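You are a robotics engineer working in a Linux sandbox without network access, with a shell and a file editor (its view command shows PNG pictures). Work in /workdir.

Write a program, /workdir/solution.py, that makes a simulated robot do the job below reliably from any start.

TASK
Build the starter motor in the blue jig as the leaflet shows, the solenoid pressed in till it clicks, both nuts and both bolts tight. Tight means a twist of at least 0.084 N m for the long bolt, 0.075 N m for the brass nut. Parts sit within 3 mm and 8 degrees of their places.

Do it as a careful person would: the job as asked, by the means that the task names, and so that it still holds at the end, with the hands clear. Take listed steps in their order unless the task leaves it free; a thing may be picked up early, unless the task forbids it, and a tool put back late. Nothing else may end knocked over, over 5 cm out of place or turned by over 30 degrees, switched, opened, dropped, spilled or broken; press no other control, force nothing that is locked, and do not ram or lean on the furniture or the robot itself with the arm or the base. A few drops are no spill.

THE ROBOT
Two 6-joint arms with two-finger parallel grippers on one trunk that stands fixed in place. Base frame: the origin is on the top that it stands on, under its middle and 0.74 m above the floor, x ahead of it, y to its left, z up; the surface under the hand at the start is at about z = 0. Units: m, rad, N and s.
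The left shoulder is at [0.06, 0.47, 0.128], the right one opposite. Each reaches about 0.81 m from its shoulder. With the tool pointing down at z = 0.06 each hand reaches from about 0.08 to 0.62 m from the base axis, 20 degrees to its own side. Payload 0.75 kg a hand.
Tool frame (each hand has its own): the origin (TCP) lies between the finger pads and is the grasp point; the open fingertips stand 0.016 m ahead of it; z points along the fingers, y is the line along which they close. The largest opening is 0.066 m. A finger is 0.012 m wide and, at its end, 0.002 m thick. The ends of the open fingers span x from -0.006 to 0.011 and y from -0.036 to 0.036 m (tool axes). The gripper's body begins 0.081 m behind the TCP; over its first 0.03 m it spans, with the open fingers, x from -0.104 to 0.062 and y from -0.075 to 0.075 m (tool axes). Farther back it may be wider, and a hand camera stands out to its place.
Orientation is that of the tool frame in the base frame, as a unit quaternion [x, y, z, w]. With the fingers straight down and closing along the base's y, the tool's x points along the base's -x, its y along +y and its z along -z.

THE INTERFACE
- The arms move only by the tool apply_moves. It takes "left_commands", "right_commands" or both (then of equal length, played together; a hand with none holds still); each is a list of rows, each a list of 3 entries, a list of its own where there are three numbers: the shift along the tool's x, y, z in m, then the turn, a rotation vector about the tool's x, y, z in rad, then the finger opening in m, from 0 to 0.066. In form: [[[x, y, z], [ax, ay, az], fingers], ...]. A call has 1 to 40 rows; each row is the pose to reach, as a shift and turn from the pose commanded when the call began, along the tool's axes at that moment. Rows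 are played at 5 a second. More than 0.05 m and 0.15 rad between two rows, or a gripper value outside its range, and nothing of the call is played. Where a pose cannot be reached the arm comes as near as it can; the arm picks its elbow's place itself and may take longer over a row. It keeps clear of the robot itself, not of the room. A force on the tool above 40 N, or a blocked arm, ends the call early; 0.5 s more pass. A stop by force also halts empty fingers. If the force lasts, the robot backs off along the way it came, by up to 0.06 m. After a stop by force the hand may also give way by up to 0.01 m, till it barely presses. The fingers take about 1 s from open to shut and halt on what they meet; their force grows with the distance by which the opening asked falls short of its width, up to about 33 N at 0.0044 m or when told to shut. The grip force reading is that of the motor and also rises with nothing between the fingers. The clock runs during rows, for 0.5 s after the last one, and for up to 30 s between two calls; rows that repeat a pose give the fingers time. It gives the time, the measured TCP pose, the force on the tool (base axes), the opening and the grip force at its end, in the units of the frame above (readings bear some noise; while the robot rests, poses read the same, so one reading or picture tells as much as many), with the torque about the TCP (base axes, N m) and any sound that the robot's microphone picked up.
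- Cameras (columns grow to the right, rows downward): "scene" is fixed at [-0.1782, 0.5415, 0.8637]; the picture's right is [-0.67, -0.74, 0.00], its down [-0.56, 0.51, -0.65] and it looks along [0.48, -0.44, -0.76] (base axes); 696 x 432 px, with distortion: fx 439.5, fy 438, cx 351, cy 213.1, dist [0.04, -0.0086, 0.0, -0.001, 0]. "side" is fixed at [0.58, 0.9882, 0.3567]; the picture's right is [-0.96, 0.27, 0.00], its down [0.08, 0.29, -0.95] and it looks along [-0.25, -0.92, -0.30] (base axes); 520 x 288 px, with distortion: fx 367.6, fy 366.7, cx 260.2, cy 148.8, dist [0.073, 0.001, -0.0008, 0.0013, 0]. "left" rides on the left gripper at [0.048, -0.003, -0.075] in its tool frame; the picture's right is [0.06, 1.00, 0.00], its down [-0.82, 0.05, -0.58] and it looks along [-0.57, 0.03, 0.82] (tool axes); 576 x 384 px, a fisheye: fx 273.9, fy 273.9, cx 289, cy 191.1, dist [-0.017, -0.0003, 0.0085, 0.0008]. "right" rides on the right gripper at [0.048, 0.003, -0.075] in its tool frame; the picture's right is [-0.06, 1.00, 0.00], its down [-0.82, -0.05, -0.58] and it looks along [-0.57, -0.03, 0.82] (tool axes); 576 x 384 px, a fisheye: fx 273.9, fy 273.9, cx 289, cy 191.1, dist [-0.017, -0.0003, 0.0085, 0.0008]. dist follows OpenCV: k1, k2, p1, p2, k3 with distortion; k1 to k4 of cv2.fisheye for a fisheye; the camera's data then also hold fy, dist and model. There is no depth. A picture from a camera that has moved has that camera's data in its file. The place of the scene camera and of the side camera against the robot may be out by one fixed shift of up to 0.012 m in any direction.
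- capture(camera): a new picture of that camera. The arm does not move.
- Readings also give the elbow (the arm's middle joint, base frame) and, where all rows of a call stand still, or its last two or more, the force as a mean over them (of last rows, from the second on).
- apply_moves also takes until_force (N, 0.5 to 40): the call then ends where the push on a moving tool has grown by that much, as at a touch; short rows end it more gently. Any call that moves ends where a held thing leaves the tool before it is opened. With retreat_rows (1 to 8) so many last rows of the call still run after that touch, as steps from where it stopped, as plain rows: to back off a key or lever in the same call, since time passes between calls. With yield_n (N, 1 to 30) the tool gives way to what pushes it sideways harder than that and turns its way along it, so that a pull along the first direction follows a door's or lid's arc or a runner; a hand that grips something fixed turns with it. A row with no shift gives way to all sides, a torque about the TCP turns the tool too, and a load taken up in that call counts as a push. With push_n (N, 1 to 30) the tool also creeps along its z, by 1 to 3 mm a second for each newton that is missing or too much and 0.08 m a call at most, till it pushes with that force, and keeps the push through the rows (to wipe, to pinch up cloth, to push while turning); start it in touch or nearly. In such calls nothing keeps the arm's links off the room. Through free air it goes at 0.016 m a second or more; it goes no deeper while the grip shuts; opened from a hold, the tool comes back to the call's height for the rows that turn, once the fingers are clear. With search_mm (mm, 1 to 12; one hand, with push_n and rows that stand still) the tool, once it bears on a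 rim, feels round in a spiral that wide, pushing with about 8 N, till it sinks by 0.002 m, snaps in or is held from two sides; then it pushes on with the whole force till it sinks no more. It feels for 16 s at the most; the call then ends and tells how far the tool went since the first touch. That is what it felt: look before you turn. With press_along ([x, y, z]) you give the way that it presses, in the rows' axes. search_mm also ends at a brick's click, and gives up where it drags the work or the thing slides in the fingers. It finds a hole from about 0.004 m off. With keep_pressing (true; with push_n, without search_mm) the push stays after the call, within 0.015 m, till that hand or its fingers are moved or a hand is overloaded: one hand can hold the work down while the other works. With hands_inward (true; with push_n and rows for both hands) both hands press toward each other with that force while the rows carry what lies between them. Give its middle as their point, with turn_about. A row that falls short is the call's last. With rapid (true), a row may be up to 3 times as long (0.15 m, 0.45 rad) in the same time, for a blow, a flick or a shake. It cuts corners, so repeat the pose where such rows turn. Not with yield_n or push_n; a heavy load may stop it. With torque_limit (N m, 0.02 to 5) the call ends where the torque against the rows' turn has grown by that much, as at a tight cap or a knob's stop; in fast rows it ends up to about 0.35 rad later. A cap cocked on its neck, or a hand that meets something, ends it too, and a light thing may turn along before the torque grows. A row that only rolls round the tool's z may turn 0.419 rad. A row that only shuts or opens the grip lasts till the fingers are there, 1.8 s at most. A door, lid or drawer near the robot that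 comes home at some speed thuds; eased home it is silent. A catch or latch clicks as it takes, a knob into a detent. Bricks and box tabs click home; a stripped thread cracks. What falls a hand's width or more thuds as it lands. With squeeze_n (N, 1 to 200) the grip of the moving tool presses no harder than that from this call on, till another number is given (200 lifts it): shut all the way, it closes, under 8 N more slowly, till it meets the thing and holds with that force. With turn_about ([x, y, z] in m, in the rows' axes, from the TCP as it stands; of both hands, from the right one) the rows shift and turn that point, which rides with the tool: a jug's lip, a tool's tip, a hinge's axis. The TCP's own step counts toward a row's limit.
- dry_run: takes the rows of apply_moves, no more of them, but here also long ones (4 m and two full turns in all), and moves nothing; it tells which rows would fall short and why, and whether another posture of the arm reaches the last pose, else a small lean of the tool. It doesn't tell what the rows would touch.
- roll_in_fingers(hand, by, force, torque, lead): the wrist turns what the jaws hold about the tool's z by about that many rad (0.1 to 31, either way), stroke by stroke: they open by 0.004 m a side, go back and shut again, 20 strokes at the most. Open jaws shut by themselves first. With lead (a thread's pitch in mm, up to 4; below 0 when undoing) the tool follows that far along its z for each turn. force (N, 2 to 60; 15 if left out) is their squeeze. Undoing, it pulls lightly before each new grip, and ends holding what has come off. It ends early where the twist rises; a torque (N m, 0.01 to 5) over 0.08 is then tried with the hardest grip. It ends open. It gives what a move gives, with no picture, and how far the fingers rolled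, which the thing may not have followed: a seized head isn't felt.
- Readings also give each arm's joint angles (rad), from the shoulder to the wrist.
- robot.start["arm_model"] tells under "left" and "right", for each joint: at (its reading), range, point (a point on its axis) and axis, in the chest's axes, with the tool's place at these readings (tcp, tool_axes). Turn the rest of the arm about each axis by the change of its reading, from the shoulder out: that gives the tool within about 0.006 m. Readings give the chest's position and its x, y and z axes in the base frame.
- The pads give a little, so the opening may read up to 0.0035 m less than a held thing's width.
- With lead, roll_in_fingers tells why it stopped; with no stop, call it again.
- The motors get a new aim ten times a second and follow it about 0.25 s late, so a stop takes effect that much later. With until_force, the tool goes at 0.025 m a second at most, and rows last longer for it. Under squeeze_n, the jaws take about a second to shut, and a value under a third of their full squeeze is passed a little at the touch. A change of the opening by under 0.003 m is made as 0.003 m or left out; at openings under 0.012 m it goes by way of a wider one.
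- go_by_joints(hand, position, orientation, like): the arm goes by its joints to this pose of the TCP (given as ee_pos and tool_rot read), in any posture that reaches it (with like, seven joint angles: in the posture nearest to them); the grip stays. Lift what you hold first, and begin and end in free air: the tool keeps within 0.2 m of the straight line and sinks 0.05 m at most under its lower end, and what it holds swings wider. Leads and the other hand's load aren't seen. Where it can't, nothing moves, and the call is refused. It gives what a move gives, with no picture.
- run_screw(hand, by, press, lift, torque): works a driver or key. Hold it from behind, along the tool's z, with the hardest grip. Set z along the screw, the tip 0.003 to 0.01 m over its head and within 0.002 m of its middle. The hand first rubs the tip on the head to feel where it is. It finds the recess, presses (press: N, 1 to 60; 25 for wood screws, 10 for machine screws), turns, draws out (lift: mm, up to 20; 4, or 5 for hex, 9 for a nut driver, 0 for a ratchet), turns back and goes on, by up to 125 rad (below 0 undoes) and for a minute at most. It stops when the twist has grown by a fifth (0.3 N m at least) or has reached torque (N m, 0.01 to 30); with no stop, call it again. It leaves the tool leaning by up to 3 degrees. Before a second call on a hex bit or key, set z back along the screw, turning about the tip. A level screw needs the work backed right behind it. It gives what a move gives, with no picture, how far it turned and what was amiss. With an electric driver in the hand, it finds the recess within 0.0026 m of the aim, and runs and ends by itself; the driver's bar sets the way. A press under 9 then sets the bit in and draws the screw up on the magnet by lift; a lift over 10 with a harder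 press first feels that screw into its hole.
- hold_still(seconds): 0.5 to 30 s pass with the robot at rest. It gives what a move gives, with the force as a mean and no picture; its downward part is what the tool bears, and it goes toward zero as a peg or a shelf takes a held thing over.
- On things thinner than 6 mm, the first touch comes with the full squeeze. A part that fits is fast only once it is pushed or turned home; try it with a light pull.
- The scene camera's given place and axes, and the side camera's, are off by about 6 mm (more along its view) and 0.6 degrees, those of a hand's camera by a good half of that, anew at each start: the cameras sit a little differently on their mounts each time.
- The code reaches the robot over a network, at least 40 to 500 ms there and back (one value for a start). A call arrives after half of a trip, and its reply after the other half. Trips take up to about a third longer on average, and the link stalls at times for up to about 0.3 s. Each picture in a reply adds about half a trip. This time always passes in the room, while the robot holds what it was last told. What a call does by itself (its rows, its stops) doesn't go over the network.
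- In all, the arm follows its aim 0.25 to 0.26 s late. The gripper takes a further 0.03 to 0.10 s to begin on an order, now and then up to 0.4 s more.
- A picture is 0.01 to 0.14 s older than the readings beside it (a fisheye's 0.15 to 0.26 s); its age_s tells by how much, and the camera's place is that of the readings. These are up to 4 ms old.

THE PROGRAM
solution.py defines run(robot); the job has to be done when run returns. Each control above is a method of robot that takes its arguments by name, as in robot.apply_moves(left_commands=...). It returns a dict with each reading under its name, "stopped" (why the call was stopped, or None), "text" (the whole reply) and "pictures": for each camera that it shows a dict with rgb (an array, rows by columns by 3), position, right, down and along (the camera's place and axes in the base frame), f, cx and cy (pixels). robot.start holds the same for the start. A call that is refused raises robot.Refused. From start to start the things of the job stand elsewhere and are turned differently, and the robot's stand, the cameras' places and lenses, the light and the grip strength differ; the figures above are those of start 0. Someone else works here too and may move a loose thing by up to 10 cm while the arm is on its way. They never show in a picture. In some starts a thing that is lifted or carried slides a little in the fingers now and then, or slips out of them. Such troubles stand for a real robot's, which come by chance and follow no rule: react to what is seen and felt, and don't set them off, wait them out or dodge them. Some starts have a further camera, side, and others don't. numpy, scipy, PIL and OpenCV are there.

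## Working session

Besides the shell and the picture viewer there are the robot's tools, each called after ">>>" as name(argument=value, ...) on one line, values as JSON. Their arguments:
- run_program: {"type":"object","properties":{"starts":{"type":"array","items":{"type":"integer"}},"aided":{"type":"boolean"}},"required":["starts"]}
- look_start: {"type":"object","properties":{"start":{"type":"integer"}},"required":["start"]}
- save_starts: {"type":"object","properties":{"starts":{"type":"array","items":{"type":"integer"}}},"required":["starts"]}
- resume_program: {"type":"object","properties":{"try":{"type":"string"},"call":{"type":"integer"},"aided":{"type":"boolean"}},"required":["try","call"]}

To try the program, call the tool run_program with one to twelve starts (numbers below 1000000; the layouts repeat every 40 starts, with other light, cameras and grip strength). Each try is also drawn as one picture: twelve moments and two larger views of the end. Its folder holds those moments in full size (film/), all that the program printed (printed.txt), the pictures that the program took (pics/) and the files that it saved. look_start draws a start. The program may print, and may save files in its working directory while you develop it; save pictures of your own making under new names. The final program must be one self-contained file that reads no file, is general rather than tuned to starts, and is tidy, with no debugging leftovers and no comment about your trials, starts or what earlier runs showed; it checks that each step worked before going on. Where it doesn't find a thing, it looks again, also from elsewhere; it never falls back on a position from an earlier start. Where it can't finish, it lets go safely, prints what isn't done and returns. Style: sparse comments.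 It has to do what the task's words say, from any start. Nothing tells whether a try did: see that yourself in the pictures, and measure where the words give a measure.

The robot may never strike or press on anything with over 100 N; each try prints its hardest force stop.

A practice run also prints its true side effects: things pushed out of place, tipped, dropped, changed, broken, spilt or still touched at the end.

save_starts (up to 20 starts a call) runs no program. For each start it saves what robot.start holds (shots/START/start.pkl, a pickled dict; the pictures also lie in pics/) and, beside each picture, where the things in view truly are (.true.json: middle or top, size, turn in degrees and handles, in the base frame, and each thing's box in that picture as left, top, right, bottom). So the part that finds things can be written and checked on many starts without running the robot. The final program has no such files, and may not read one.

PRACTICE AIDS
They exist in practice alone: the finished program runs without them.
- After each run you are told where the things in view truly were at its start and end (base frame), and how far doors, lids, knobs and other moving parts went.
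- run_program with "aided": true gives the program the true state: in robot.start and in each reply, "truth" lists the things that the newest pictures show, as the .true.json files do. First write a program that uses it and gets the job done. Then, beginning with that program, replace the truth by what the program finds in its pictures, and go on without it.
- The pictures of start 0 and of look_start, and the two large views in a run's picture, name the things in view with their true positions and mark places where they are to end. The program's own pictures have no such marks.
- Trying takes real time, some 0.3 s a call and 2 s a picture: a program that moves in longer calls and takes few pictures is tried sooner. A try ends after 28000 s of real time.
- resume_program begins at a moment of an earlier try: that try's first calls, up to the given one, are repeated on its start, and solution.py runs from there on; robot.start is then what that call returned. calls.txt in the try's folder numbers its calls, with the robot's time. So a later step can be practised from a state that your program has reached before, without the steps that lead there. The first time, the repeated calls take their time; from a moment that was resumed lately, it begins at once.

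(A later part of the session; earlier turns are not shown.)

```bash
cd /workdir; cat src/i_skills.py src/g_look.py
```

```text
# ---------------------------------------------------------------- handling parts

class Slipped(Trouble):
    """A part left the fingers."""


class Fitter:
    def __init__(self, room):
        self.room = room

    def fixed(self):
        return [t for t in self.room.things if (t.seated or t.name == 'jig') and not t.covered]

    def watch(self, arm, target, postures):
        """Brings the other hand's camera to where it sees the target from another side."""
        room, watcher = self.room, self.room.other(arm)
        q, frames = viewpoints(watcher, target, [0.17, 0.21, 0.26], [15, 30, 45, 60], 0.15)
        balls = np.concatenate([room.balls(arm, posture) for posture in postures])
        eye = arm.frames(postures[-1])[-1] @ arm.mount
        score = 1.5 * np.linalg.norm(np.cross(frames[:, :3, 2], unit(target - eye[:3, 3])), axis=1)
        score += np.minimum(slack(q) / 0.2, 1) - 8 * np.linalg.norm(frames[:, :3, 3] - target, axis=1)
        score += 0.6 * (np.abs(q - watcher.q).max(1) < 0.25) - np.abs(frames[:, 2, 2] + 0.5)
        for k in np.array_split(np.argsort(-score), len(q) // 25 + 1):
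            k = k[room.clearance(watcher, q[k], OPEN, 0.03, balls=balls) > 0.025] if len(k) else k
            if len(k):
                watcher.set_fingers(OPEN)
                return room.travel(watcher, q[k[0]])
        room.make_way(arm, postures)

    def locate(self, arm, thing, doubt):
        """Fits a loose thing in the hand's camera; tells how well the picture agrees."""
        view = View(arm)
        guess = Guess(thing.T, (doubt, doubt, 0.001), (0.02, 0.02, 0.04 + 15 * doubt), thing.shape.middle)
        sights = sights_of(self.room, [view], [thing], {thing: [guess]})
        hunt(sights, guess)
        fit(sights, [guess, view.tool], (3, 2, 1.5, 1, 0.7))
        log('locate', thing.name, tw(guess.T @ inv(thing.T))[3:], tw(inv(thing.T) @ guess.T)[:3], 'tool', tw(inv(arm.tool) @ view.tool.T), agreement(sights))
        thing.T = guess.T
        arm.correct(view.tool.T)
        return agreement(sights)

    def take(self, arm, thing, grasp, width, height, spare):
        room, grasp = self.room, inv(thing.T) @ shift(z=height) @ thing.T @ grasp
        arm.base = arm.fitted
        before = arm.solve(thing.T @ grasp @ shift(z=-BACK))
        room.make_way(arm, [before, arm.solve(thing.T @ grasp)])
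        arm.set_fingers(width + spare)
        room.travel(arm, before)
        self.locate(arm, thing, 0.005)
        arm.go(thing.T @ grasp @ shift(z=-0.028), 0.08, 0.0015)
        self.locate(arm, thing, 0.0015)
        for height in (0, 0.0015, 0.003):
            arm.go(shift(z=height) @ thing.T @ grasp, 0.04, 0.001)
            log('at grasp', tw(inv(thing.T @ grasp) @ arm.tool), arm.force)
            for opening in (width + 0.003, width - 0.001):
                if 0.012 < opening < arm.opening - 0.003:
                    arm.set_fingers(opening)
            arm.set_fingers(0)
            log('gap', arm.gap / MM, width / MM, arm.squeeze, tw(inv(thing.T @ grasp) @ arm.tool))
            if arm.gap < width + 0.004:
                break
            arm.set_fingers(width + spare)
        if not -0.004 < arm.gap - width < 0.004:
            raise Trouble(f'the fingers missed the {thing.name}')
        arm.held, arm.grip, arm.load, arm.held_gap = thing, inv(grasp), PARTS[thing.name].weight, arm.gap
        arm.width, arm.doubt = width, arm.doubt + 1
        above = shift(z=LIFT) @ arm.tool
        arm.go(above, 0.06)
        log('lifted', (arm.tool - above)[:3, 3] / MM, arm.force, arm.gap / MM)
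        self.check_hold(arm)
        weigh(arm, above)
        self.look_held(arm, [View(arm)], 0.002, 0.08, [])

    def look_held(self, arm, views, place, angle, fixed):
        """Fits the held part, and the hands against the fixed things."""
        thing = arm.held
        grip = Guess(arm.grip, place, angle, apply(inv(arm.grip), (PAD, 0, 0.01)))
        sights = sights_of(self.room, views, [thing, *fixed], {thing: [views[0].tool, grip]})
        for view in views:
            hunt([s for s in sights if s.view is view and s.thing is not thing], view.tool)
        hunt(sights, grip)
        fit(sights, [grip, *(view.tool for view in views)], (2.5, 2, 1.5, 1, 0.7))
        log('held', thing.name, tw(inv(arm.grip) @ grip.T), *[f'{agreement(sights, thing, v):.2f}/{agreement([s for s in sights if s.thing is not thing], None, v):.2f}' for v in views], 'tool', tw(inv(arm.tool) @ views[0].tool.T))
        arm.grip = grip.T
        for view in views if fixed else ():
            view.arm.correct(view.tool.T)

    def check_hold(self, arm):
        if arm.gap < arm.held_gap - 0.004 or arm.gap < 0.0008:
            raise Slipped(f'the {arm.held.name} slipped out of the fingers')

    def lower(self, arm, target, press):
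        """Lowers the held part toward the target in light steps; tells how far above it that ended."""
        while True:
            left = (arm.tool @ arm.grip - target)[2, 3]
            height = max(0, left - left / np.ceil(max(left, 0.001) / 0.012))
            last = height < 1e-4
            arm.go(shift(z=height - 0.005 * (press and last)) @ target @ inv(arm.grip), 0.04, free=False)
            self.check_hold(arm)
            above = (arm.tool @ arm.grip - target)[2, 3]
            log('  lower', height / MM, (arm.tool @ arm.grip - shift(z=height) @ target)[:3, 3] / MM, arm.force, arm.gap / MM)
            if last or above > height + 0.004:
                return above

    def line_up(self, arm, target):
        for _ in range(3):
            self.look_held(arm, [View(arm), View(self.room.other(arm))], 0.001, 0.03, self.fixed())
            miss = untwist(inv(target) @ arm.tool @ arm.grip)
            log('  gate', miss[:3] / MM, miss[3:] / DEG)
            arm.go(target @ inv(arm.grip), 0.03, 0.001)
            self.check_hold(arm)
            if norm(miss[:2]) < 0.002 and norm(miss[3:5]) < 0.03:
                break

    def feed(self, arm, target, press, slop, tries=12):
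        """Lowers the part to the target; where it catches, lifts it a little and tries the likeliest other spot."""
        rng, aim = self.room.rng, target
        spots = rng.normal(0, 0.0007, (300, 2))
        chance, caught = np.ones(len(spots)), np.inf
        for attempt in range(tries):
            above = self.lower(arm, aim, press)
            if above < (slop if press else 0.004):
                return True
            if above < caught - 0.003:
                chance[:], caught = 1, above
            offset = (arm.tool @ arm.grip - target)[:2, 3]
            chance *= 1 - 0.85 * np.exp(-np.linalg.norm(spots - offset, axis=1) ** 2 / 0.0007 ** 2)
            near = np.exp(-np.linalg.norm(spots[:, None] - spots, axis=-1) ** 2 / 0.0006 ** 2)
            aim = shift(*spots[(near @ chance).argmax()]) @ target @ turn(rng.normal(0, 0.005, 3))
            log('  caught', above / MM, offset / MM, 'next', (aim - target)[:2, 3] / MM)
            arm.go(shift(z=above + 0.004) @ aim @ inv(arm.grip), 0.03, 0.0012, free=False)
            if attempt % 4 == 3:
                self.line_up(arm, shift(z=above + 0.004) @ aim)
        return False

    def insert(self, arm, seat, goal, height, spare):
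        room, thing = self.room, arm.held
        postures = [arm.solve(shift(z=z) @ goal @ inv(arm.grip)) for z in (height, seat.gates[0])]
        self.watch(arm, goal[:3, 3] + (seat.gates[0] - 0.005) * EZ, [arm.q, *postures])
        room.travel(arm, arm.solve(shift(z=seat.gates[0] + HOVER) @ goal @ inv(arm.grip)))
        self.check_hold(arm)
        arm.go(shift(z=seat.gates[0]) @ goal @ inv(arm.grip), 0.04, 0.002)
        for gate, below in zip(seat.gates, [*seat.gates[1:], height]):
            self.line_up(arm, shift(z=gate) @ goal)
            if not self.feed(arm, shift(z=below) @ goal, below == 0, seat.slop, TRIES):
                log('STUCK')
                self.lower(arm, shift(z=below) @ goal, below == 0)
                break
        self.look_held(arm, [View(arm), View(room.other(arm))], 0.001, 0.03, self.fixed())
        log('down', tw(inv(goal) @ arm.tool @ arm.grip))
        if PAUSE: return
        self.let_go(arm, spare)
        thing.T = goal
        self.inspect(arm, thing, goal)

    def set_down(self, arm, plan):
        room, thing = self.room, arm.held
        for _ in range(3):
            goal, (height, spare) = plan.goal_on_bench(arm)
            above = arm.solve(shift(z=LIFT) @ goal @ inv(arm.grip))
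            room.make_way(arm, [above, arm.solve(goal @ inv(arm.grip))])
            room.travel(arm, above)
            self.check_hold(arm)
            self.look_held(arm, [View(arm)], 0.002, 0.08, [])
            if np.isfinite(reachable(arm, goal @ inv(arm.grip), 0.01)):
                break
        arm.go(shift(z=0.012) @ goal @ inv(arm.grip), 0.05, 0.002)
        self.lower(arm, shift(z=height) @ goal, height == 0)
        self.let_go(arm, spare)
        thing.T = goal
        self.locate(arm, thing, 0.003)

    def let_go(self, arm, spare):
        arm.load = 0.0
        arm.go(arm.tool, 0.03, free=False)
        arm.held.T = arm.tool @ arm.grip
        arm.set_fingers(arm.width + spare)
        arm.held = None
        arm.go(arm.tool @ shift(z=-BACK), 0.08)

    def inspect(self, arm, thing, goal):
        views = [View(arm), View(self.room.other(arm))]
        guess = Guess(goal, (0.0015, 0.0015, 0.004), 0.04, thing.shape.middle)
        sights = sights_of(self.room, views, [thing, *self.fixed()], {thing: [guess]})
        for view in views:
            hunt([s for s in sights if s.view is view and s.thing is not thing], view.tool)
        hunt(sights, guess)
        fit(sights, [guess, *(view.tool for view in views)], (2.5, 2, 1.5, 1, 0.7))
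        log('inspect', thing.name, tw(inv(goal) @ guess.T), *[agreement(sights, thing, v) for v in views])
        thing.T, thing.seated = guess.T, True

    def fit_part(self, thing, seat):
        for _ in range(4):
            plan = Plan(self.room, thing, seat)
            arm, k, (height, spare), direct = plan.pick()
            self.take(arm, thing, plan.part.tools[k], plan.part.widths[k], height, spare)
            arm.base = arm.fitted
            if direct and (goal := plan.goal_at_seat(arm)):
                return self.insert(arm, seat, goal[0], *goal[1])
            self.set_down(arm, plan)
            checkpoint(self, 'staged')
            if STAGE_ONLY: raise Trouble('staged')


# ---------------------------------------------------------------- looking with the hands' cameras

def fingers_at(chain, gap):
    return [(shape_of(name), [*chain, shift(y=side * gap / 2)]) for name, side in (('fingerp', 1), ('fingerm', -1))]


class View:
    """A picture from a hand's camera, with the true pose of that hand still to be fitted."""

    def __init__(self, arm, place=0.0025, angle=0.01):
        self.arm, self.picture = arm, arm.picture()
        self.q, self.gap = arm.q, arm.gap
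        self.tool = Guess(arm.tool, place, angle, (0, 0, -0.03))
        self.camera = [self.tool, arm.mount]
        for shape, chain in fingers_at([inv(arm.mount)], self.gap):
            for solid in shape.solids:
                rim = apply(Sight.product(chain), np.concatenate([edge[0] for edge in solid.edges(4)]) * MM)
                rim = rim[unit(rim)[:, 2] > 0.15]
                if len(rim) > 2:
                    hull = cv2.convexHull(self.picture.pixels(rim).astype(np.int32))
                    cv2.fillConvexPoly(self.picture.blocked, hull, 1)
                    cv2.polylines(self.picture.blocked, [hull], True, 1, 7)


def screens_before(eye, solid, solids):
    """The solids, each a shape with a chain, that may hide a part of this one."""
    def cone(shape, chain):
        ray = apply(Sight.product(chain), shape.middle) - eye
        return unit(ray), np.arcsin(min(1, shape.radius / norm(ray))), norm(ray)

    way, width, far = cone(*solid)
    found = []
    for other in solids:
        ray, spread, away = cone(*other)
        if other is not solid and way @ ray > np.cos(width + spread) and away - other[0].radius < far + solid[0].radius:
            found.append((away, other))
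    return [other for _, other in sorted(found, key=lambda entry: entry[0])]


def sights_of(room, views, things, chains=None):
    """Sights of these things in these views; chains gives the poses of those being fitted."""
    chains, sights = chains or {}, []
    tools = {arm: arm.tool for arm in room.arms} | {view.arm: view.tool for view in views}
    chains = {arm.held: [tools[arm], arm.grip] for arm in room.arms if arm.held} | chains
    solids = {t: (t.shape, chains.get(t, [t.T])) for t in room.things if not t.covered and t.name != 'leaflet'}
    for view in views:
        eye, other = Sight.product(view.camera), room.other(view.arm)
        hand = [*fingers_at([tools[other]], other.gap), (shape_of('palm'), [tools[other]])]
        for thing in things:
            shape, chain = solids[thing]
            middle = apply(inv(eye) @ Sight.product(chain), shape.middle)
            if norm(middle) < 0.42 and unit(middle)[2] > 0.4 - shape.radius / norm(middle):
                screens = screens_before(eye[:3, 3], solids[thing], [*solids.values(), *hand])
                sights.append(Sight(view.picture, view.camera, shape, chain, screens, min(1, 0.2 / norm(middle)) ** 2))
                sights[-1].thing, sights[-1].view = thing, view
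    return sights


def agreement(sights, thing=None, view=None):
    """The share of the expected edges that the pictures show."""
    chosen = [s for s in sights if thing in (None, s.thing) and view in (None, s.view) and len(s.k) >= 8]
    return sum(s.match() * len(s.k) for s in chosen) / max(1, sum(len(s.k) for s in chosen))


def viewpoints(arm, target, distances, rises, above=0.25):
    """Postures whose camera shows the target above the picture's middle, with the ways they look."""
    grid = np.meshgrid(np.arange(24) * np.pi / 12, np.array(rises) * DEG, distances, [0, np.pi])
    azimuth, rise, distance, roll = (a.ravel() for a in grid)
    frames = spin(2, azimuth) @ spin(1, np.pi / 2 + rise)
    frames[:, :3, 3] = target - distance[:, None] * frames[:, :3, 2]
    q = arm.solve(frames @ spin(2, roll - np.pi / 2) @ rx(-above) @ inv(arm.mount))
    keep = slack(q) > 0.08
    return q[keep], frames[keep]


def calibrate_mount(arm, room):
    """Fits the camera's place on the hand to the fingers that it sees."""
    mount, sights = Guess(arm.mount, 0.002, 0.005), []
    for opening in (OPEN, 0.02):
        arm.set_fingers(opening)
        picture = arm.picture()
        picture.blocked[300:] = 1
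        sights += [Sight(picture, [mount], *finger) for finger in fingers_at([], arm.gap)]
    hunt(sights, mount)
    fit(sights, [mount], (2.5, 1.5, 1, 0.7))
    arm.mount = mount.T
    arm.set_fingers(OPEN)


def blue_spot(picture, camera):
    """The middle of the largest patch of the jig's blue on the bench, and its area."""
    x, y = np.meshgrid(np.arange(0.1, 0.52, 0.004), np.arange(-0.35, 0.35, 0.004))
    points = np.stack([x, y, np.full(x.shape, 0.03)], -1)
    pixels = picture.pixels(apply(inv(camera), points))
    r, g, b = np.moveaxis(cv2.remap(picture.rgb, pixels.astype('f4'), None, cv2.INTER_LINEAR) + 4.0, -1, 0)
    blue = ndimage.binary_opening(picture.shows(pixels) & (b > 1.45 * r) & (b > 1.25 * g), iterations=2)
    patches, count = ndimage.label(ndimage.binary_closing(blue, iterations=4))
    if not count:
        return None, 0
    patch = patches == np.bincount(patches[patches > 0]).argmax()
    return points[patch].mean(0), patch.sum() * 0.004 ** 2


def find_jig(room):
    """Finds the jig in the scene camera or, failing that, from the hands."""
    for arm in (None, *room.arms, None):
        if arm:
            q, _ = viewpoints(arm, np.array([0.3, 0, 0]), [0.38], [60, 75])
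            room.travel(arm, q[np.abs(q - arm.q).max(1).argmin()])
        picture = arm.picture() if arm else Picture(room.robot.capture(camera='scene')['pictures']['scene'])
        place, area = blue_spot(picture, picture.given)
        if area > 0.008:
            jig = Guess(shift(*place[:2]) @ rz(-np.pi / 2), (0.015, 0.015, 0.005), (0.005, 0.005, 0.08))
            sights = [Sight(picture, [picture.given], shape_of('jig'), [jig])]
            hunt(sights, jig)
            fit(sights, [jig])
            if sights[0].match() > 0.25:
                return Thing('jig', shift(*jig.T[:2, 3]) @ rz(heading(jig.T[:3, 0])))
        if arm:
            room.park(arm)
    raise Trouble("the jig wasn't found")


def calibrate_arm(room, arm, jig):
    """Learns the arm's errors from views of the jig in postures as unlike as can be."""
    q, _ = viewpoints(arm, jig.middle, [0.24, 0.3], [45, 60, 75, 88])
    q = q[(room.clearance(arm, q, OPEN, 0.04) > 0.03) & (slack(q) > 0.15)]
    tried, count = [], 0
    while count < 4:
        if len(tried) == 10 or not len(q):
            raise Trouble(f"the {arm.name} camera doesn't make out the jig")
        novelty = np.linalg.norm((q[:, None] - tried) * [1, 2, 2, 1, 1, 0.4], axis=-1).min(1) if tried else -np.abs(q - arm.q).max(1)
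        tried.append(q[novelty.argmax()])
        room.travel(arm, tried[-1])
        view = View(arm, *((0.008, 0.05) if count == 0 else (0.006, 0.03)))
        sights = sights_of(room, [view], [jig])
        hunt(sights, view.tool, 8000)
        fit(sights, [view.tool], (6, 4, 2.5, 1.5, 1, 0.7))
        if agreement(sights) > 0.35:
            arm.learn(view.q, view.tool.T, view.tool.spread)
            count += 1
```

```bash
cd /workdir; cat src/d_vision.py dev/models.tpl | cut -c1-220
```

```text
# ---------------------------------------------------------------- pictures and model fitting

class Picture:
    def __init__(self, data):
        self.rgb = np.asarray(data['rgb'], np.uint8)
        self.size = np.array(self.rgb.shape[1::-1])
        self.focal = np.array([data['f'], data.get('fy', data['f'])])
        self.centre = np.array([data['cx'], data['cy']])
        self.dist = np.array(data.get('dist', np.zeros(5)), float)
        self.fisheye = data.get('model') == 'fisheye'
        axes = np.array([data['right'], data['down'], data['along']]).T
        self.given = pose(data['position'], Rotation.from_matrix(axes).as_matrix())
        self.blocked = np.zeros(self.rgb.shape[:2], np.uint8)
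        if self.fisheye:
            self.blocked += 1
            cv2.circle(self.blocked, tuple(int(c) for c in self.centre), 280, 0, -1)

    def slopes(self):
        tone = np.sqrt(cv2.GaussianBlur(self.rgb.astype('f4'), (0, 0), 0.7) + 6) * 20
        tone = cv2.transform(tone, np.array([[0.3, 0.5, 0.2], [0.7, 0, -0.7], [-0.4, 0.8, -0.4]], 'f4'))
        return [cv2.Scharr(tone, -1, *d, scale=1 / 32) for d in ((1, 0), (0, 1))]

    def ridges(self):
        """Edge strength (0 to 255), blurred and sharp, for each of eight directions of the normal."""
        gx, gy = self.slopes
        xx, xy, yy = (np.einsum('ijk,ijk->ij', a, b) for a, b in ((gx, gx), (gx, gy), (gy, gy)))
        maps = np.zeros((2, 8, *xx.shape), np.uint8)
        for i, (c, s) in enumerate(polar(1, 22.5 * i) for i in range(8)):
            across = float(c * c) * xx + float(2 * c * s) * xy + float(s * s) * yy
            g = np.sqrt(np.maximum(2.5 * across - 1.5 * (xx + yy), 0))
            g = (255 * g / (g + 5)).astype(np.uint8)
            maps[:, i] = cv2.GaussianBlur(cv2.dilate(g, None), (0, 0), 1.8), g
        maps[:, :, self.blocked > 0] = maps[:, :, [0, -1]] = maps[:, :, :, [0, -1]] = 40
        return maps

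    def strength(self, pixels, normals, sharp):
        """Mean edge strength, 0 to 1, of outlines given as (..., n, 2) pixels."""
        ways = np.round(np.arctan2(normals[..., 1], normals[..., 0]) * 8 / np.pi).astype(int) % 8
        u, v = (np.clip((pixels[..., a] + 0.5).astype(int), 0, self.size[a] - 1) for a in (0, 1))
        return self.ridges[int(sharp)][ways, v, u].mean(-1) / 255

    def pixels(self, points):
        """Pixels of points given in the camera's frame."""
        x, y, z = np.moveaxis(points, -1, 0)
        k = self.dist
        if self.fisheye:
            r = np.maximum(np.hypot(x, y), 1e-9)
            angle = np.minimum(np.arctan2(r, z), 1.5)
            a2 = angle * angle
            scale = angle * (1 + a2 * (k[0] + a2 * (k[1] + a2 * (k[2] + a2 * k[3])))) / r
            return np.stack([x * scale, y * scale], -1) * self.focal + self.centre
        z = np.maximum(z, 0.4 * np.hypot(x, y) + 1e-9)
        x, y = x / z, y / z
        r2 = np.minimum(x * x + y * y, 1.5)
        scale = 1 + r2 * (k[0] + r2 * (k[1] + r2 * k[4]))
        return np.stack([x * scale + 2 * k[2] * x * y + k[3] * (r2 + 2 * x * x),
                         y * scale + 2 * k[3] * x * y + k[2] * (r2 + 2 * y * y)], -1) * self.focal + self.centre

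    def rays(self, pixels):
        """Unit directions of pixels in the camera's frame."""
        want = flat = (np.asarray(pixels, float) - self.centre) / self.focal
        for _ in range(4):
            r = np.maximum(np.linalg.norm(flat, axis=-1, keepdims=True), 1e-9)
            rays = np.concatenate([flat * np.sin(r) / r, np.cos(r)] if self.fisheye else [flat, r * 0 + 1], -1)
            flat = flat + want - (self.pixels(rays) - self.centre) / self.focal
        return unit(rays)

    def shows(self, pixels):
        inside = ((pixels > 2) & (pixels < self.size - 3)).all(-1)
        u, v = np.moveaxis(np.where(inside[..., None], pixels + 0.5, 0).astype(int), -1, 0)
        return inside & (self.blocked[v, u] == 0)

    def contrast(self, pixels, normals):
        """Strength of the edges that cross the normals at these (n, m, 2) pixels."""
        where = pixels.astype('f4')
        gx, gy = (cv2.remap(g, where, None, cv2.INTER_LINEAR) for g in self.slopes)
        nx, ny = normals.T.astype('f4')[:, :, None, None]
        across, along = gx * nx + gy * ny, gy * nx - gx * ny
        return np.sqrt(np.maximum((across * across - 1.5 * along * along).sum(-1), 0))


def in_sight(picture, shape, M, points, normals, screens):
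    """Which surface points of a shape at M (camera frame) the picture shows."""
    seen = picture.shows(picture.pixels(apply(M, points)))
    lifted = points + normals * shape.cell * 1.1
    for other, N in [(shape, M), *screens]:
        k = np.flatnonzero(seen)
        back = inv(N)
        seen[k] = ~other.hides(apply(back @ M, lifted[k]), back[:3, 3])
    return seen


def outline(picture, shape, M, screens=(), most=400):
    """Indices of the shape's edge samples that should show as edges."""
    eye = inv(M)[:3, 3].astype('f4')
    a, b = np.einsum('fij,ij->fi', shape.faces, eye - shape.points)
    k = np.flatnonzero(np.where(shape.crease, (a > 0) | (b > 0), a * b < 0))
    k = k[picture.shows(picture.pixels(apply(M, shape.points[k])))][:3 * most]
    return k[in_sight(picture, shape, M, shape.points[k], unit(shape.faces[:, k].sum(0)), screens)][:most]


def across_edges(picture, shape, M, k):
    """Pixels of edge samples, the normals there, and how a twist of the shape moves the pixels."""
    points = shape.points[k].astype(float)
    steps = np.r_[np.zeros((1, 3)), np.eye(3) * 1e-5][:, None]
    pixels = picture.pixels(apply(M, points + steps))
    motion = np.moveaxis(pixels[1:] - pixels[0], 0, -1) / 1e-5
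    along = unit(np.einsum('npa,na->np', motion, shape.tangents[k]))
    return pixels[0], along[:, ::-1] * [1, -1], np.concatenate([motion, np.cross(points[:, None], motion)], -1)


class Guess:
    """A pose to be fitted, with its spread (m and rad) about a pivot, along the outer frame's axes."""

    def __init__(self, T, place, angle, pivot=(0, 0, 0)):
        self.T = self.prior = T
        A = adjoint(pose(-apply(T, pivot)) @ T)
        self.weight = A.T @ np.diag(np.r_[np.ones(3) / place, np.ones(3) / angle] ** 2) @ A
        self.spread = np.linalg.inv(self.weight)

    def moved(self):
        return untwist(inv(self.prior) @ self.T)


class Sight:
    """A shape in a picture. Both poses are chains of matrices and guesses, multiplied in order."""

    def __init__(self, picture, camera, shape, place, screens=(), trust=1.0):
        self.picture, self.camera, self.shape, self.place = picture, camera, shape, place
        self.screens, self.trust = screens, trust
        self.k = np.zeros(0, int)

    @staticmethod
    def product(chain):
        T = np.eye(4)
        for link in chain:
            T = T @ (link.T if isinstance(link, Guess) else link)
        return T

    def relative(self):
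        return inv(self.product(self.camera)) @ self.product(self.place)

    def levers(self):
        """For each guess, the twist of the shape (own frame) per twist of the guess."""
        back = inv(self.product(self.place))
        for chain, sign in ((self.place, 1), (self.camera, -1)):
            for i, link in enumerate(chain):
                if isinstance(link, Guess):
                    yield link, sign * adjoint(back @ self.product(chain[:i + 1]))

    def choose(self):
        view = inv(self.product(self.camera))
        screens = [(shape, view @ self.product(chain)) for shape, chain in self.screens]
        self.k = outline(self.picture, self.shape, self.relative(), screens)

    def search(self, reach):
        """Finds the edges within reach pixels of each sample."""
        pixels, normals, motion = across_edges(self.picture, self.shape, self.relative(), self.k)
        self.J = np.einsum('np,npa->na', normals, motion)
        steps = np.arange(-reach - 1, reach + 2.0)
        g = self.picture.contrast(pixels[:, None] + steps[:, None] * normals[:, None], normals)
        a, b, c = g[:, :-2], g[:, 1:-1], g[:, 2:]
        peak = (b > a) & (b >= c)
        self.offsets = steps[1:-1] + peak * 0.5 * (a - c) / np.minimum(a - 2 * b + c, -1e-6)
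        self.strength = peak * b * b / (b * b + 16) * np.sqrt(b / (b.max(1, keepdims=True) + 1e-6))

    def pull(self, moved, blur):
        gap = self.offsets - moved[:, None]
        w = self.strength * np.exp(-0.5 * (gap / blur) ** 2)
        total = w.sum(1) + 1e-9
        return (w * gap).sum(1) / total, total / (total + 0.25)

    def match(self):
        """The share of the expected edges that are there, 0 to 1."""
        if len(self.k) < 8:
            return 0.0
        self.search(3)
        return float(np.minimum((self.strength * np.exp(-0.5 * (self.offsets / 0.9) ** 2)).sum(1), 1).mean())


def fit(sights, guesses, blurs=(4, 2.5, 1.5, 1, 0.7)):
    """Moves the guesses until the model edges lie on the picture's, from coarse to fine."""
    slot = {id(g): slice(6 * i, 6 * i + 6) for i, g in enumerate(guesses)}
    n = 6 * len(guesses)
    for stage, blur in enumerate(blurs):
        rows = []
        for s in sights:
            if stage in (0, 2):
                s.choose()
            if len(s.k) >= 8:
                s.search(int(2.5 * blur + 2))
                A = np.zeros((6, n))
                for guess, lever in s.levers():
                    if id(guess) in slot:
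                        A[:, slot[id(guess)]] += lever
                rows.append((s, s.J @ A))
        away = np.concatenate([g.moved() for g in guesses])
        prior = np.zeros((n, n))
        for g in guesses:
            prior[slot[id(g)], slot[id(g)]] = g.weight
        x, H = np.zeros(n), prior
        for _ in range(4):
            H, b = prior.copy(), -prior @ (away + x)
            for s, J in rows:
                gap, w = s.pull(J @ x, blur)
                w = w * s.trust * min(0.5, 60 / len(w)) / (0.15 + 0.3 * blur * blur)
                H += (J.T * w) @ J
                b += J.T @ (w * gap)
            x += np.linalg.solve(H, b)
        spread = np.linalg.inv(H)
        for g in guesses:
            g.T = g.T @ twist(x[slot[id(g)]])
            g.spread = spread[slot[id(g)], slot[id(g)]]


def hunt(sights, guess, draws=3000):
    """Moves a guess to the best of many poses drawn from its spread."""
    root, rows = np.linalg.cholesky(guess.spread), []
    for s in sights:
        levers = [lever for link, lever in s.levers() if link is guess]
        if levers:
            s.choose()
        if levers and len(s.k) >= 8:
            pixels, normals, motion = across_edges(s.picture, s.shape, s.relative(), s.k[:100])
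            rows.append((s.picture, pixels.astype('f4'), normals, (motion @ sum(levers) @ root).astype('f4')))
    if not rows:
        return
    rng = np.random.default_rng(0)
    x = rng.normal(0, 1.3, (draws, 6)).astype('f4')
    x[0] = 0
    for size in (0.5, 0.3, 0.15, 0.07, 0):
        score = sum(len(pixels) * picture.strength(pixels + np.tensordot(x, motion, (1, 2)), normals, size < 0.2)
                    for picture, pixels, normals, motion in rows) / sum(len(row[1]) for row in rows)
        best = x[np.argsort(0.003 * (x * x).sum(1) - score)[:20]]
        x = np.r_[best, best.repeat(draws // 80, 0) + rng.normal(0, size, (draws // 80 * 20, 6))].astype('f4')
    guess.T = guess.T @ twist(root @ best[0])

PINS = [polar(«pin=51.79», 180), polar(«pin», «pina=-54.44»)]
EARS = [(0, «ear=41.96»), (0, -«ear»)]
SIDE_BORE = («sb=63.83», 0)
STUDS = [(0, «stud=16.23»), (0, -«stud»)]
PLANET_PINS = [polar(«pp=15.23», a) for a in (90, 210, 330)]
EYE = («sb», «stud»)


def finger(side):
    """One finger in the tool's axes, with the inner face of its tip at y = 0."""
    def piece(*corners):
        faces = [(x, 0.098 * (16 - z), 0.9 + «fo=24.85» * (16 - max(z, -35)) / 50, z) for x, z in corners]
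        return Convex(DARK, [(x, side * y, z) for x, inner, outer, z in faces for y in (inner, outer)])

    knee, back = («fkx=17.53», -37), («fbx=-22.3», -37)
    return Shape([piece((«fx0=-3.15», 16), («fx1=7.57», 16), knee, back),
                  piece(knee, (25, -44), (26, -49), (23, -53), (-25.5, -53), back),
                  piece((19, -53), (19, -81), (-19, -81), (-19, -53))], 1.2, 1)


def make_fingerp():
    return finger(1)


def make_fingerm():
    return finger(-1)


def make_jig():
    return Shape([
        block(BLUE, «-94.84», «105.03», «-65.93», «59.99», 0, «jb=7.85», rounded=«7.93»),
        block(BLUE, «jw0=-65.5», «jw1=59.86», «-49.44», «-40.15», «jb», «jd0=46.31»), block(BLUE, «jw0», «jw1», «34.37», «43.68», «jb», «jd0»),
        block(BLUE, «-69.68», «63.9», «-55.88», «48.08», «jd0», «jd=53.73», rounded=«6.02»), tube(CUT, «28.27», «jd0», «jd»),
        *[Turned(STEEL, [(0, «jd»), («pr=4.02», «jd»), («pr», «59.58»), («2.41», «pt=62.41»), (0, «pt»)], at) for at in PINS],
        *[tube(STEEL, «6.84», «jb», «8.99», at=(x, y)) for x in («-82.98», «93.25») for y in («-54.07», «48.13»)]], 3, 1.5)


def make_nose():
    return Shape([
        tube(STEEL, «24.74», 0, «f0=11.92»), plate(STEEL, [(0, 0, «39.77»), *[(x, y, «10.99») for x, y in PINS]], «f0», «f1=19.24»),
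        tube(STEEL, «35.18», «f1», «t0=55.61»), plate(STEEL, [(0, 0, «36.62»), (*SIDE_BORE, «28.63»)], «t0», «t1=66.6»),
        *[plate(STEEL, [(x, y, «7.67»), (x, y * 0.75, «10.71»)], «t0», «t1») for x, y in EARS],
        tube(STEEL, «23.41», «39.83», «t0», at=SIDE_BORE), tube(STEEL, «1.85», «t1», «71.99», at=(«key=84.93», 0)),
        Turned(CUT, [(0, 0), («n1=16.67», 0), («n1», «n2=31.54»), («22», «n2»), («n3=26.84», «29.81»), («n3», «n4=53.55»), («n5=30.47», «n4»),
                     («n5», «t1»), (0, «t1»)]),
        tube(CUT, «15.18», «s1=57.56», «t1», at=SIDE_BORE), tube(CUT, «11.76», «41.24», «s1», at=SIDE_BORE),
        *[tube(CUT, «4.73», «f0», «f1», at=at) for at in PINS], *[tube(CUT, «3.43», «t0», «t1», at=at) for at in EARS]])


def make_pinion():
    return Shape([
        tube(DARK, «11.31», 0, «p1=24.79»), tube(DARK, «7.83», «p1», «p2=32.15»),
        Turned(OLIVE, [(0, «p2»), («15.79», «p2»), («p3=19.63», «35.22»), («p3», «55.8»), («18.11», «p4=58.28»), (0, «p4»)]),
        tube(STEEL, «12.87», «p4», 76),
        Turned(CUT, [(0, 0), («p5=5.88», 0), («p5», «73.52»), («7.97», 76), (0, 76)])], 1.5, 0.7)


def make_ring():
    return Shape([
        tube(CREAM, «29.99», 0, 25), tube(CUT, 27.4, «r1=21.99», 25), tube(CUT, «24.23», «r0=4.17», «r1»),
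        tube(CUT, «6.47», 0, «r0»)], 1.5, 0.7)


def make_carrier():
    return Shape([
        tube(STEEL, «5.55», 0, «c0=61»), tube(STEEL, «21.86», «c0», «c1=64.71»),
        *[Turned(STEEL, [(0, «c1»), («c2=2.92», «c1»), («c2», «c3=75.27»), («c2» - 1.2, «c3» + 1.3), (0, «c3» + 1.3)], at)
          for at in PLANET_PINS]], 1.2, 0.6)


def make_planet():
    return Shape([tube(DARK, «9.88», 0, 12), Turned(COPPER, [(«l0=2.41», 0), («l1=5.02», 0), («l1», 12.4), («l0», 12.4)]),
                  tube(CUT, «l0», 0, 13)], 1, 0.5)


def make_bearing():
    return Shape([tube(WHITE, «26.88», 0, 2), tube(WHITE, «10.53», 2, «b2=10.47»),
                  Turned(CUT, [(0, 0), («b1=6.78», 0), («b1», «7.5»), («8.14», «b2»), (0, «b2»)])], 1.5, 0.5)


def make_armature():
    return Shape([
        tube(DARK, «5.42», 0, «a0=12.47»), tube(STEEL, «5.6», «a0», «a1=24.47»),
        Turned(COPPER, [(0, «a1»), («14.79», «a1»), («19.11», «27.55»), («22.06», «a2=33.39»), (0, «a2»)]), tube(STEEL, «22.23», «a2», «a3=71.93»),
        Turned(COPPER, [(0, «a3»), («20.14», «a3»), («20.63», «79.02»), («a4=13.9», «87.64»), («a4», «a5=107.22»), (0, «a5»)]),
        Turned(STEEL, [(0, «a5»), («a6=3.91», «a5»), («a6», «119.01»), («4.12», 120), (0, 120)])], 1.5, 0.7)


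def make_barrel():
    return Shape([tube(DARK, «32.56», 0, 90, «m0=30.08»), tube(DARK, «m0», «22.9», «68.08», «23.45»)], 2, 0.8)


def make_plunger():
    return Shape([Turned(STEEL, [(0, 0), («g1=10.91» - 1.5, 0), («g1», 1.5), («g1», 42.5), («g1» - 1.5, 44), (0, 44)])], 1.2, 0.6)


def make_solenoid():
    return Shape([
        tube(STEEL, «14.36», 0, «o0=6.61», «11.5»), tube(GOLD, «26.56», «o0», «o1=63.68»), tube(DARK, «24.54», «o1», «o2=75.33»),
        *[tube(DARK, «7.71», «o2», «o3=79.84», at=at) for at in STUDS],
        *[Turned(COPPER, [(0, «o3»), («o4=3.94», «o3»), («o4», «96.44»), («2.76», «o5=97.55»), (0, «o5»)], at) for at in STUDS],
        block(BRASS, «sp=12», «sp» + 1, -«sw=3.15», «sw», «o2», «85.06»), tube(CUT, «2», «o0», 11, at=(«20», 0))], 1.5, 0.7,
        paint=prism(WHITE, [polar(r, a) for r in (24, 40) for a in (-135, -45)], 42.5, 61.5))


def make_brushes():
    holders = ((OLIVE, 45), (DARK, 135), (OLIVE, 225), (DARK, 315))
    pigtail = [(«21.82», «-0.45», «11.94»), («21.58», «9.34», «14.79»), («13.83», «21.58», «3.66»)]
    return Shape([
        tube(OLIVE, «32.77», 0, «h0=2.75», «15.17»), tube(DARK, «29.65», «-4.2», 0, «26»),
        *[block(stuff, «16.82», «27.76», -«h1=5.84», «h1», «h0», «h2=11.93», degrees=angle) for stuff, angle in holders],
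        *[piece for _, angle in holders[:3] for piece in wire(COPPER, 1.3, *apply(rz(angle * DEG), pigtail))],
        block(DARK, «25.3», «39.23», -«h3=5.39», «h3», «4.76», «12.31», degrees=«6.67»),
        *wire(DARK, «2.61», («38.98», «5.02», «9.03»), («44.26», «5.89», «5.78»), («47.23», «8.02», «-8.38»), («54.03», «11.74», «-12.2»)),
        tube(COPPER, «8.48», «e0=-15.41», «e0» + 1.2, «5.3», at=EYE)], 1.5, 0.6)


def make_cover():
    notch = («na=-30.02», «nb=55.87»)
    return Shape([
        tube(DARK, «v0=35.42», 0, «v1=22.85», 33.3), prism(CUT, [(0, 0), *[polar(60, a) for a in notch]], 0, «v1»),
        *[block(DARK, 33.3, «v0», 0, side, 0, «v1», degrees=a) for a, side in zip(notch, (-0.8, 0.8))],
        Turned(DARK, [(0, «v1»), («v0», «v1»), («v0», «23.18»), («v2=10.07», «25.63»), («v2», «v4=37.46»), (0, «v4»)]),
        *[tube(DARK, «7.41», «5.29», «24.47», «4.17», at) for at in EARS]], 1.5, 0.7)


def make_nut():
    return Shape([Turned(BRASS, [(0, 0), («u2=8.43», 0), («u2», «0.23»), (6, «2.48»), (0, 2.6)]), hexagon(BRASS, «12.52», 1, «u1=9.05»), tube(CUT, «4.12», 0, «u1»)], 0.8, 0.4)


def make_bolt():
    return Shape([tube(STEEL, «2.55», 0, «w0=125.4»), tube(STEEL, «6.74», «w0», «w0» + 1.5), hexagon(STEEL, «10.4», «w0» + 1.5, 134)], 1, 0.5)


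def make_palm():
    return Shape([block(DARK, -24, 24, -78, 78, -112, -80), block(DARK, -30, 30, -32, 32, -260, -112),
                  block(DARK, 24, 64, -14, 14, -100, -66), block(DARK, -106, -30, -42, 42, -150, -104)], 12, 4)


def make_rack():
    return Shape([block(WOOD, -30, 30, -115, 115, 0, 42),
                  *[tube(CUT, r, 4, 42, at=(0, y)) for y, r in ((-78, 13), (0, 7), (78, 7))]], 4, 2)


def make_pad():
    return Shape([block(WOOD, -38, 38, -38, 38, 0, 24)], 3, 2)


def make_stand():
    return Shape([block(WOOD, -45, 45, -28, 28, 0, 42),
                  *[tube(CUT, 3.5, 4, 42, at=(x, 0)) for x in (-22, 22)]], 3, 1.5)


def make_leaflet():
    return Shape([Convex(WHITE, [(x, y, z) for x, z in ((0, 0), (155, 260), (175, 260), (175, 0)) for y in (-200, 200)])], 20, 8)


@functools.cache
def shape_of(name):
    return globals()['make_' + name]()
```

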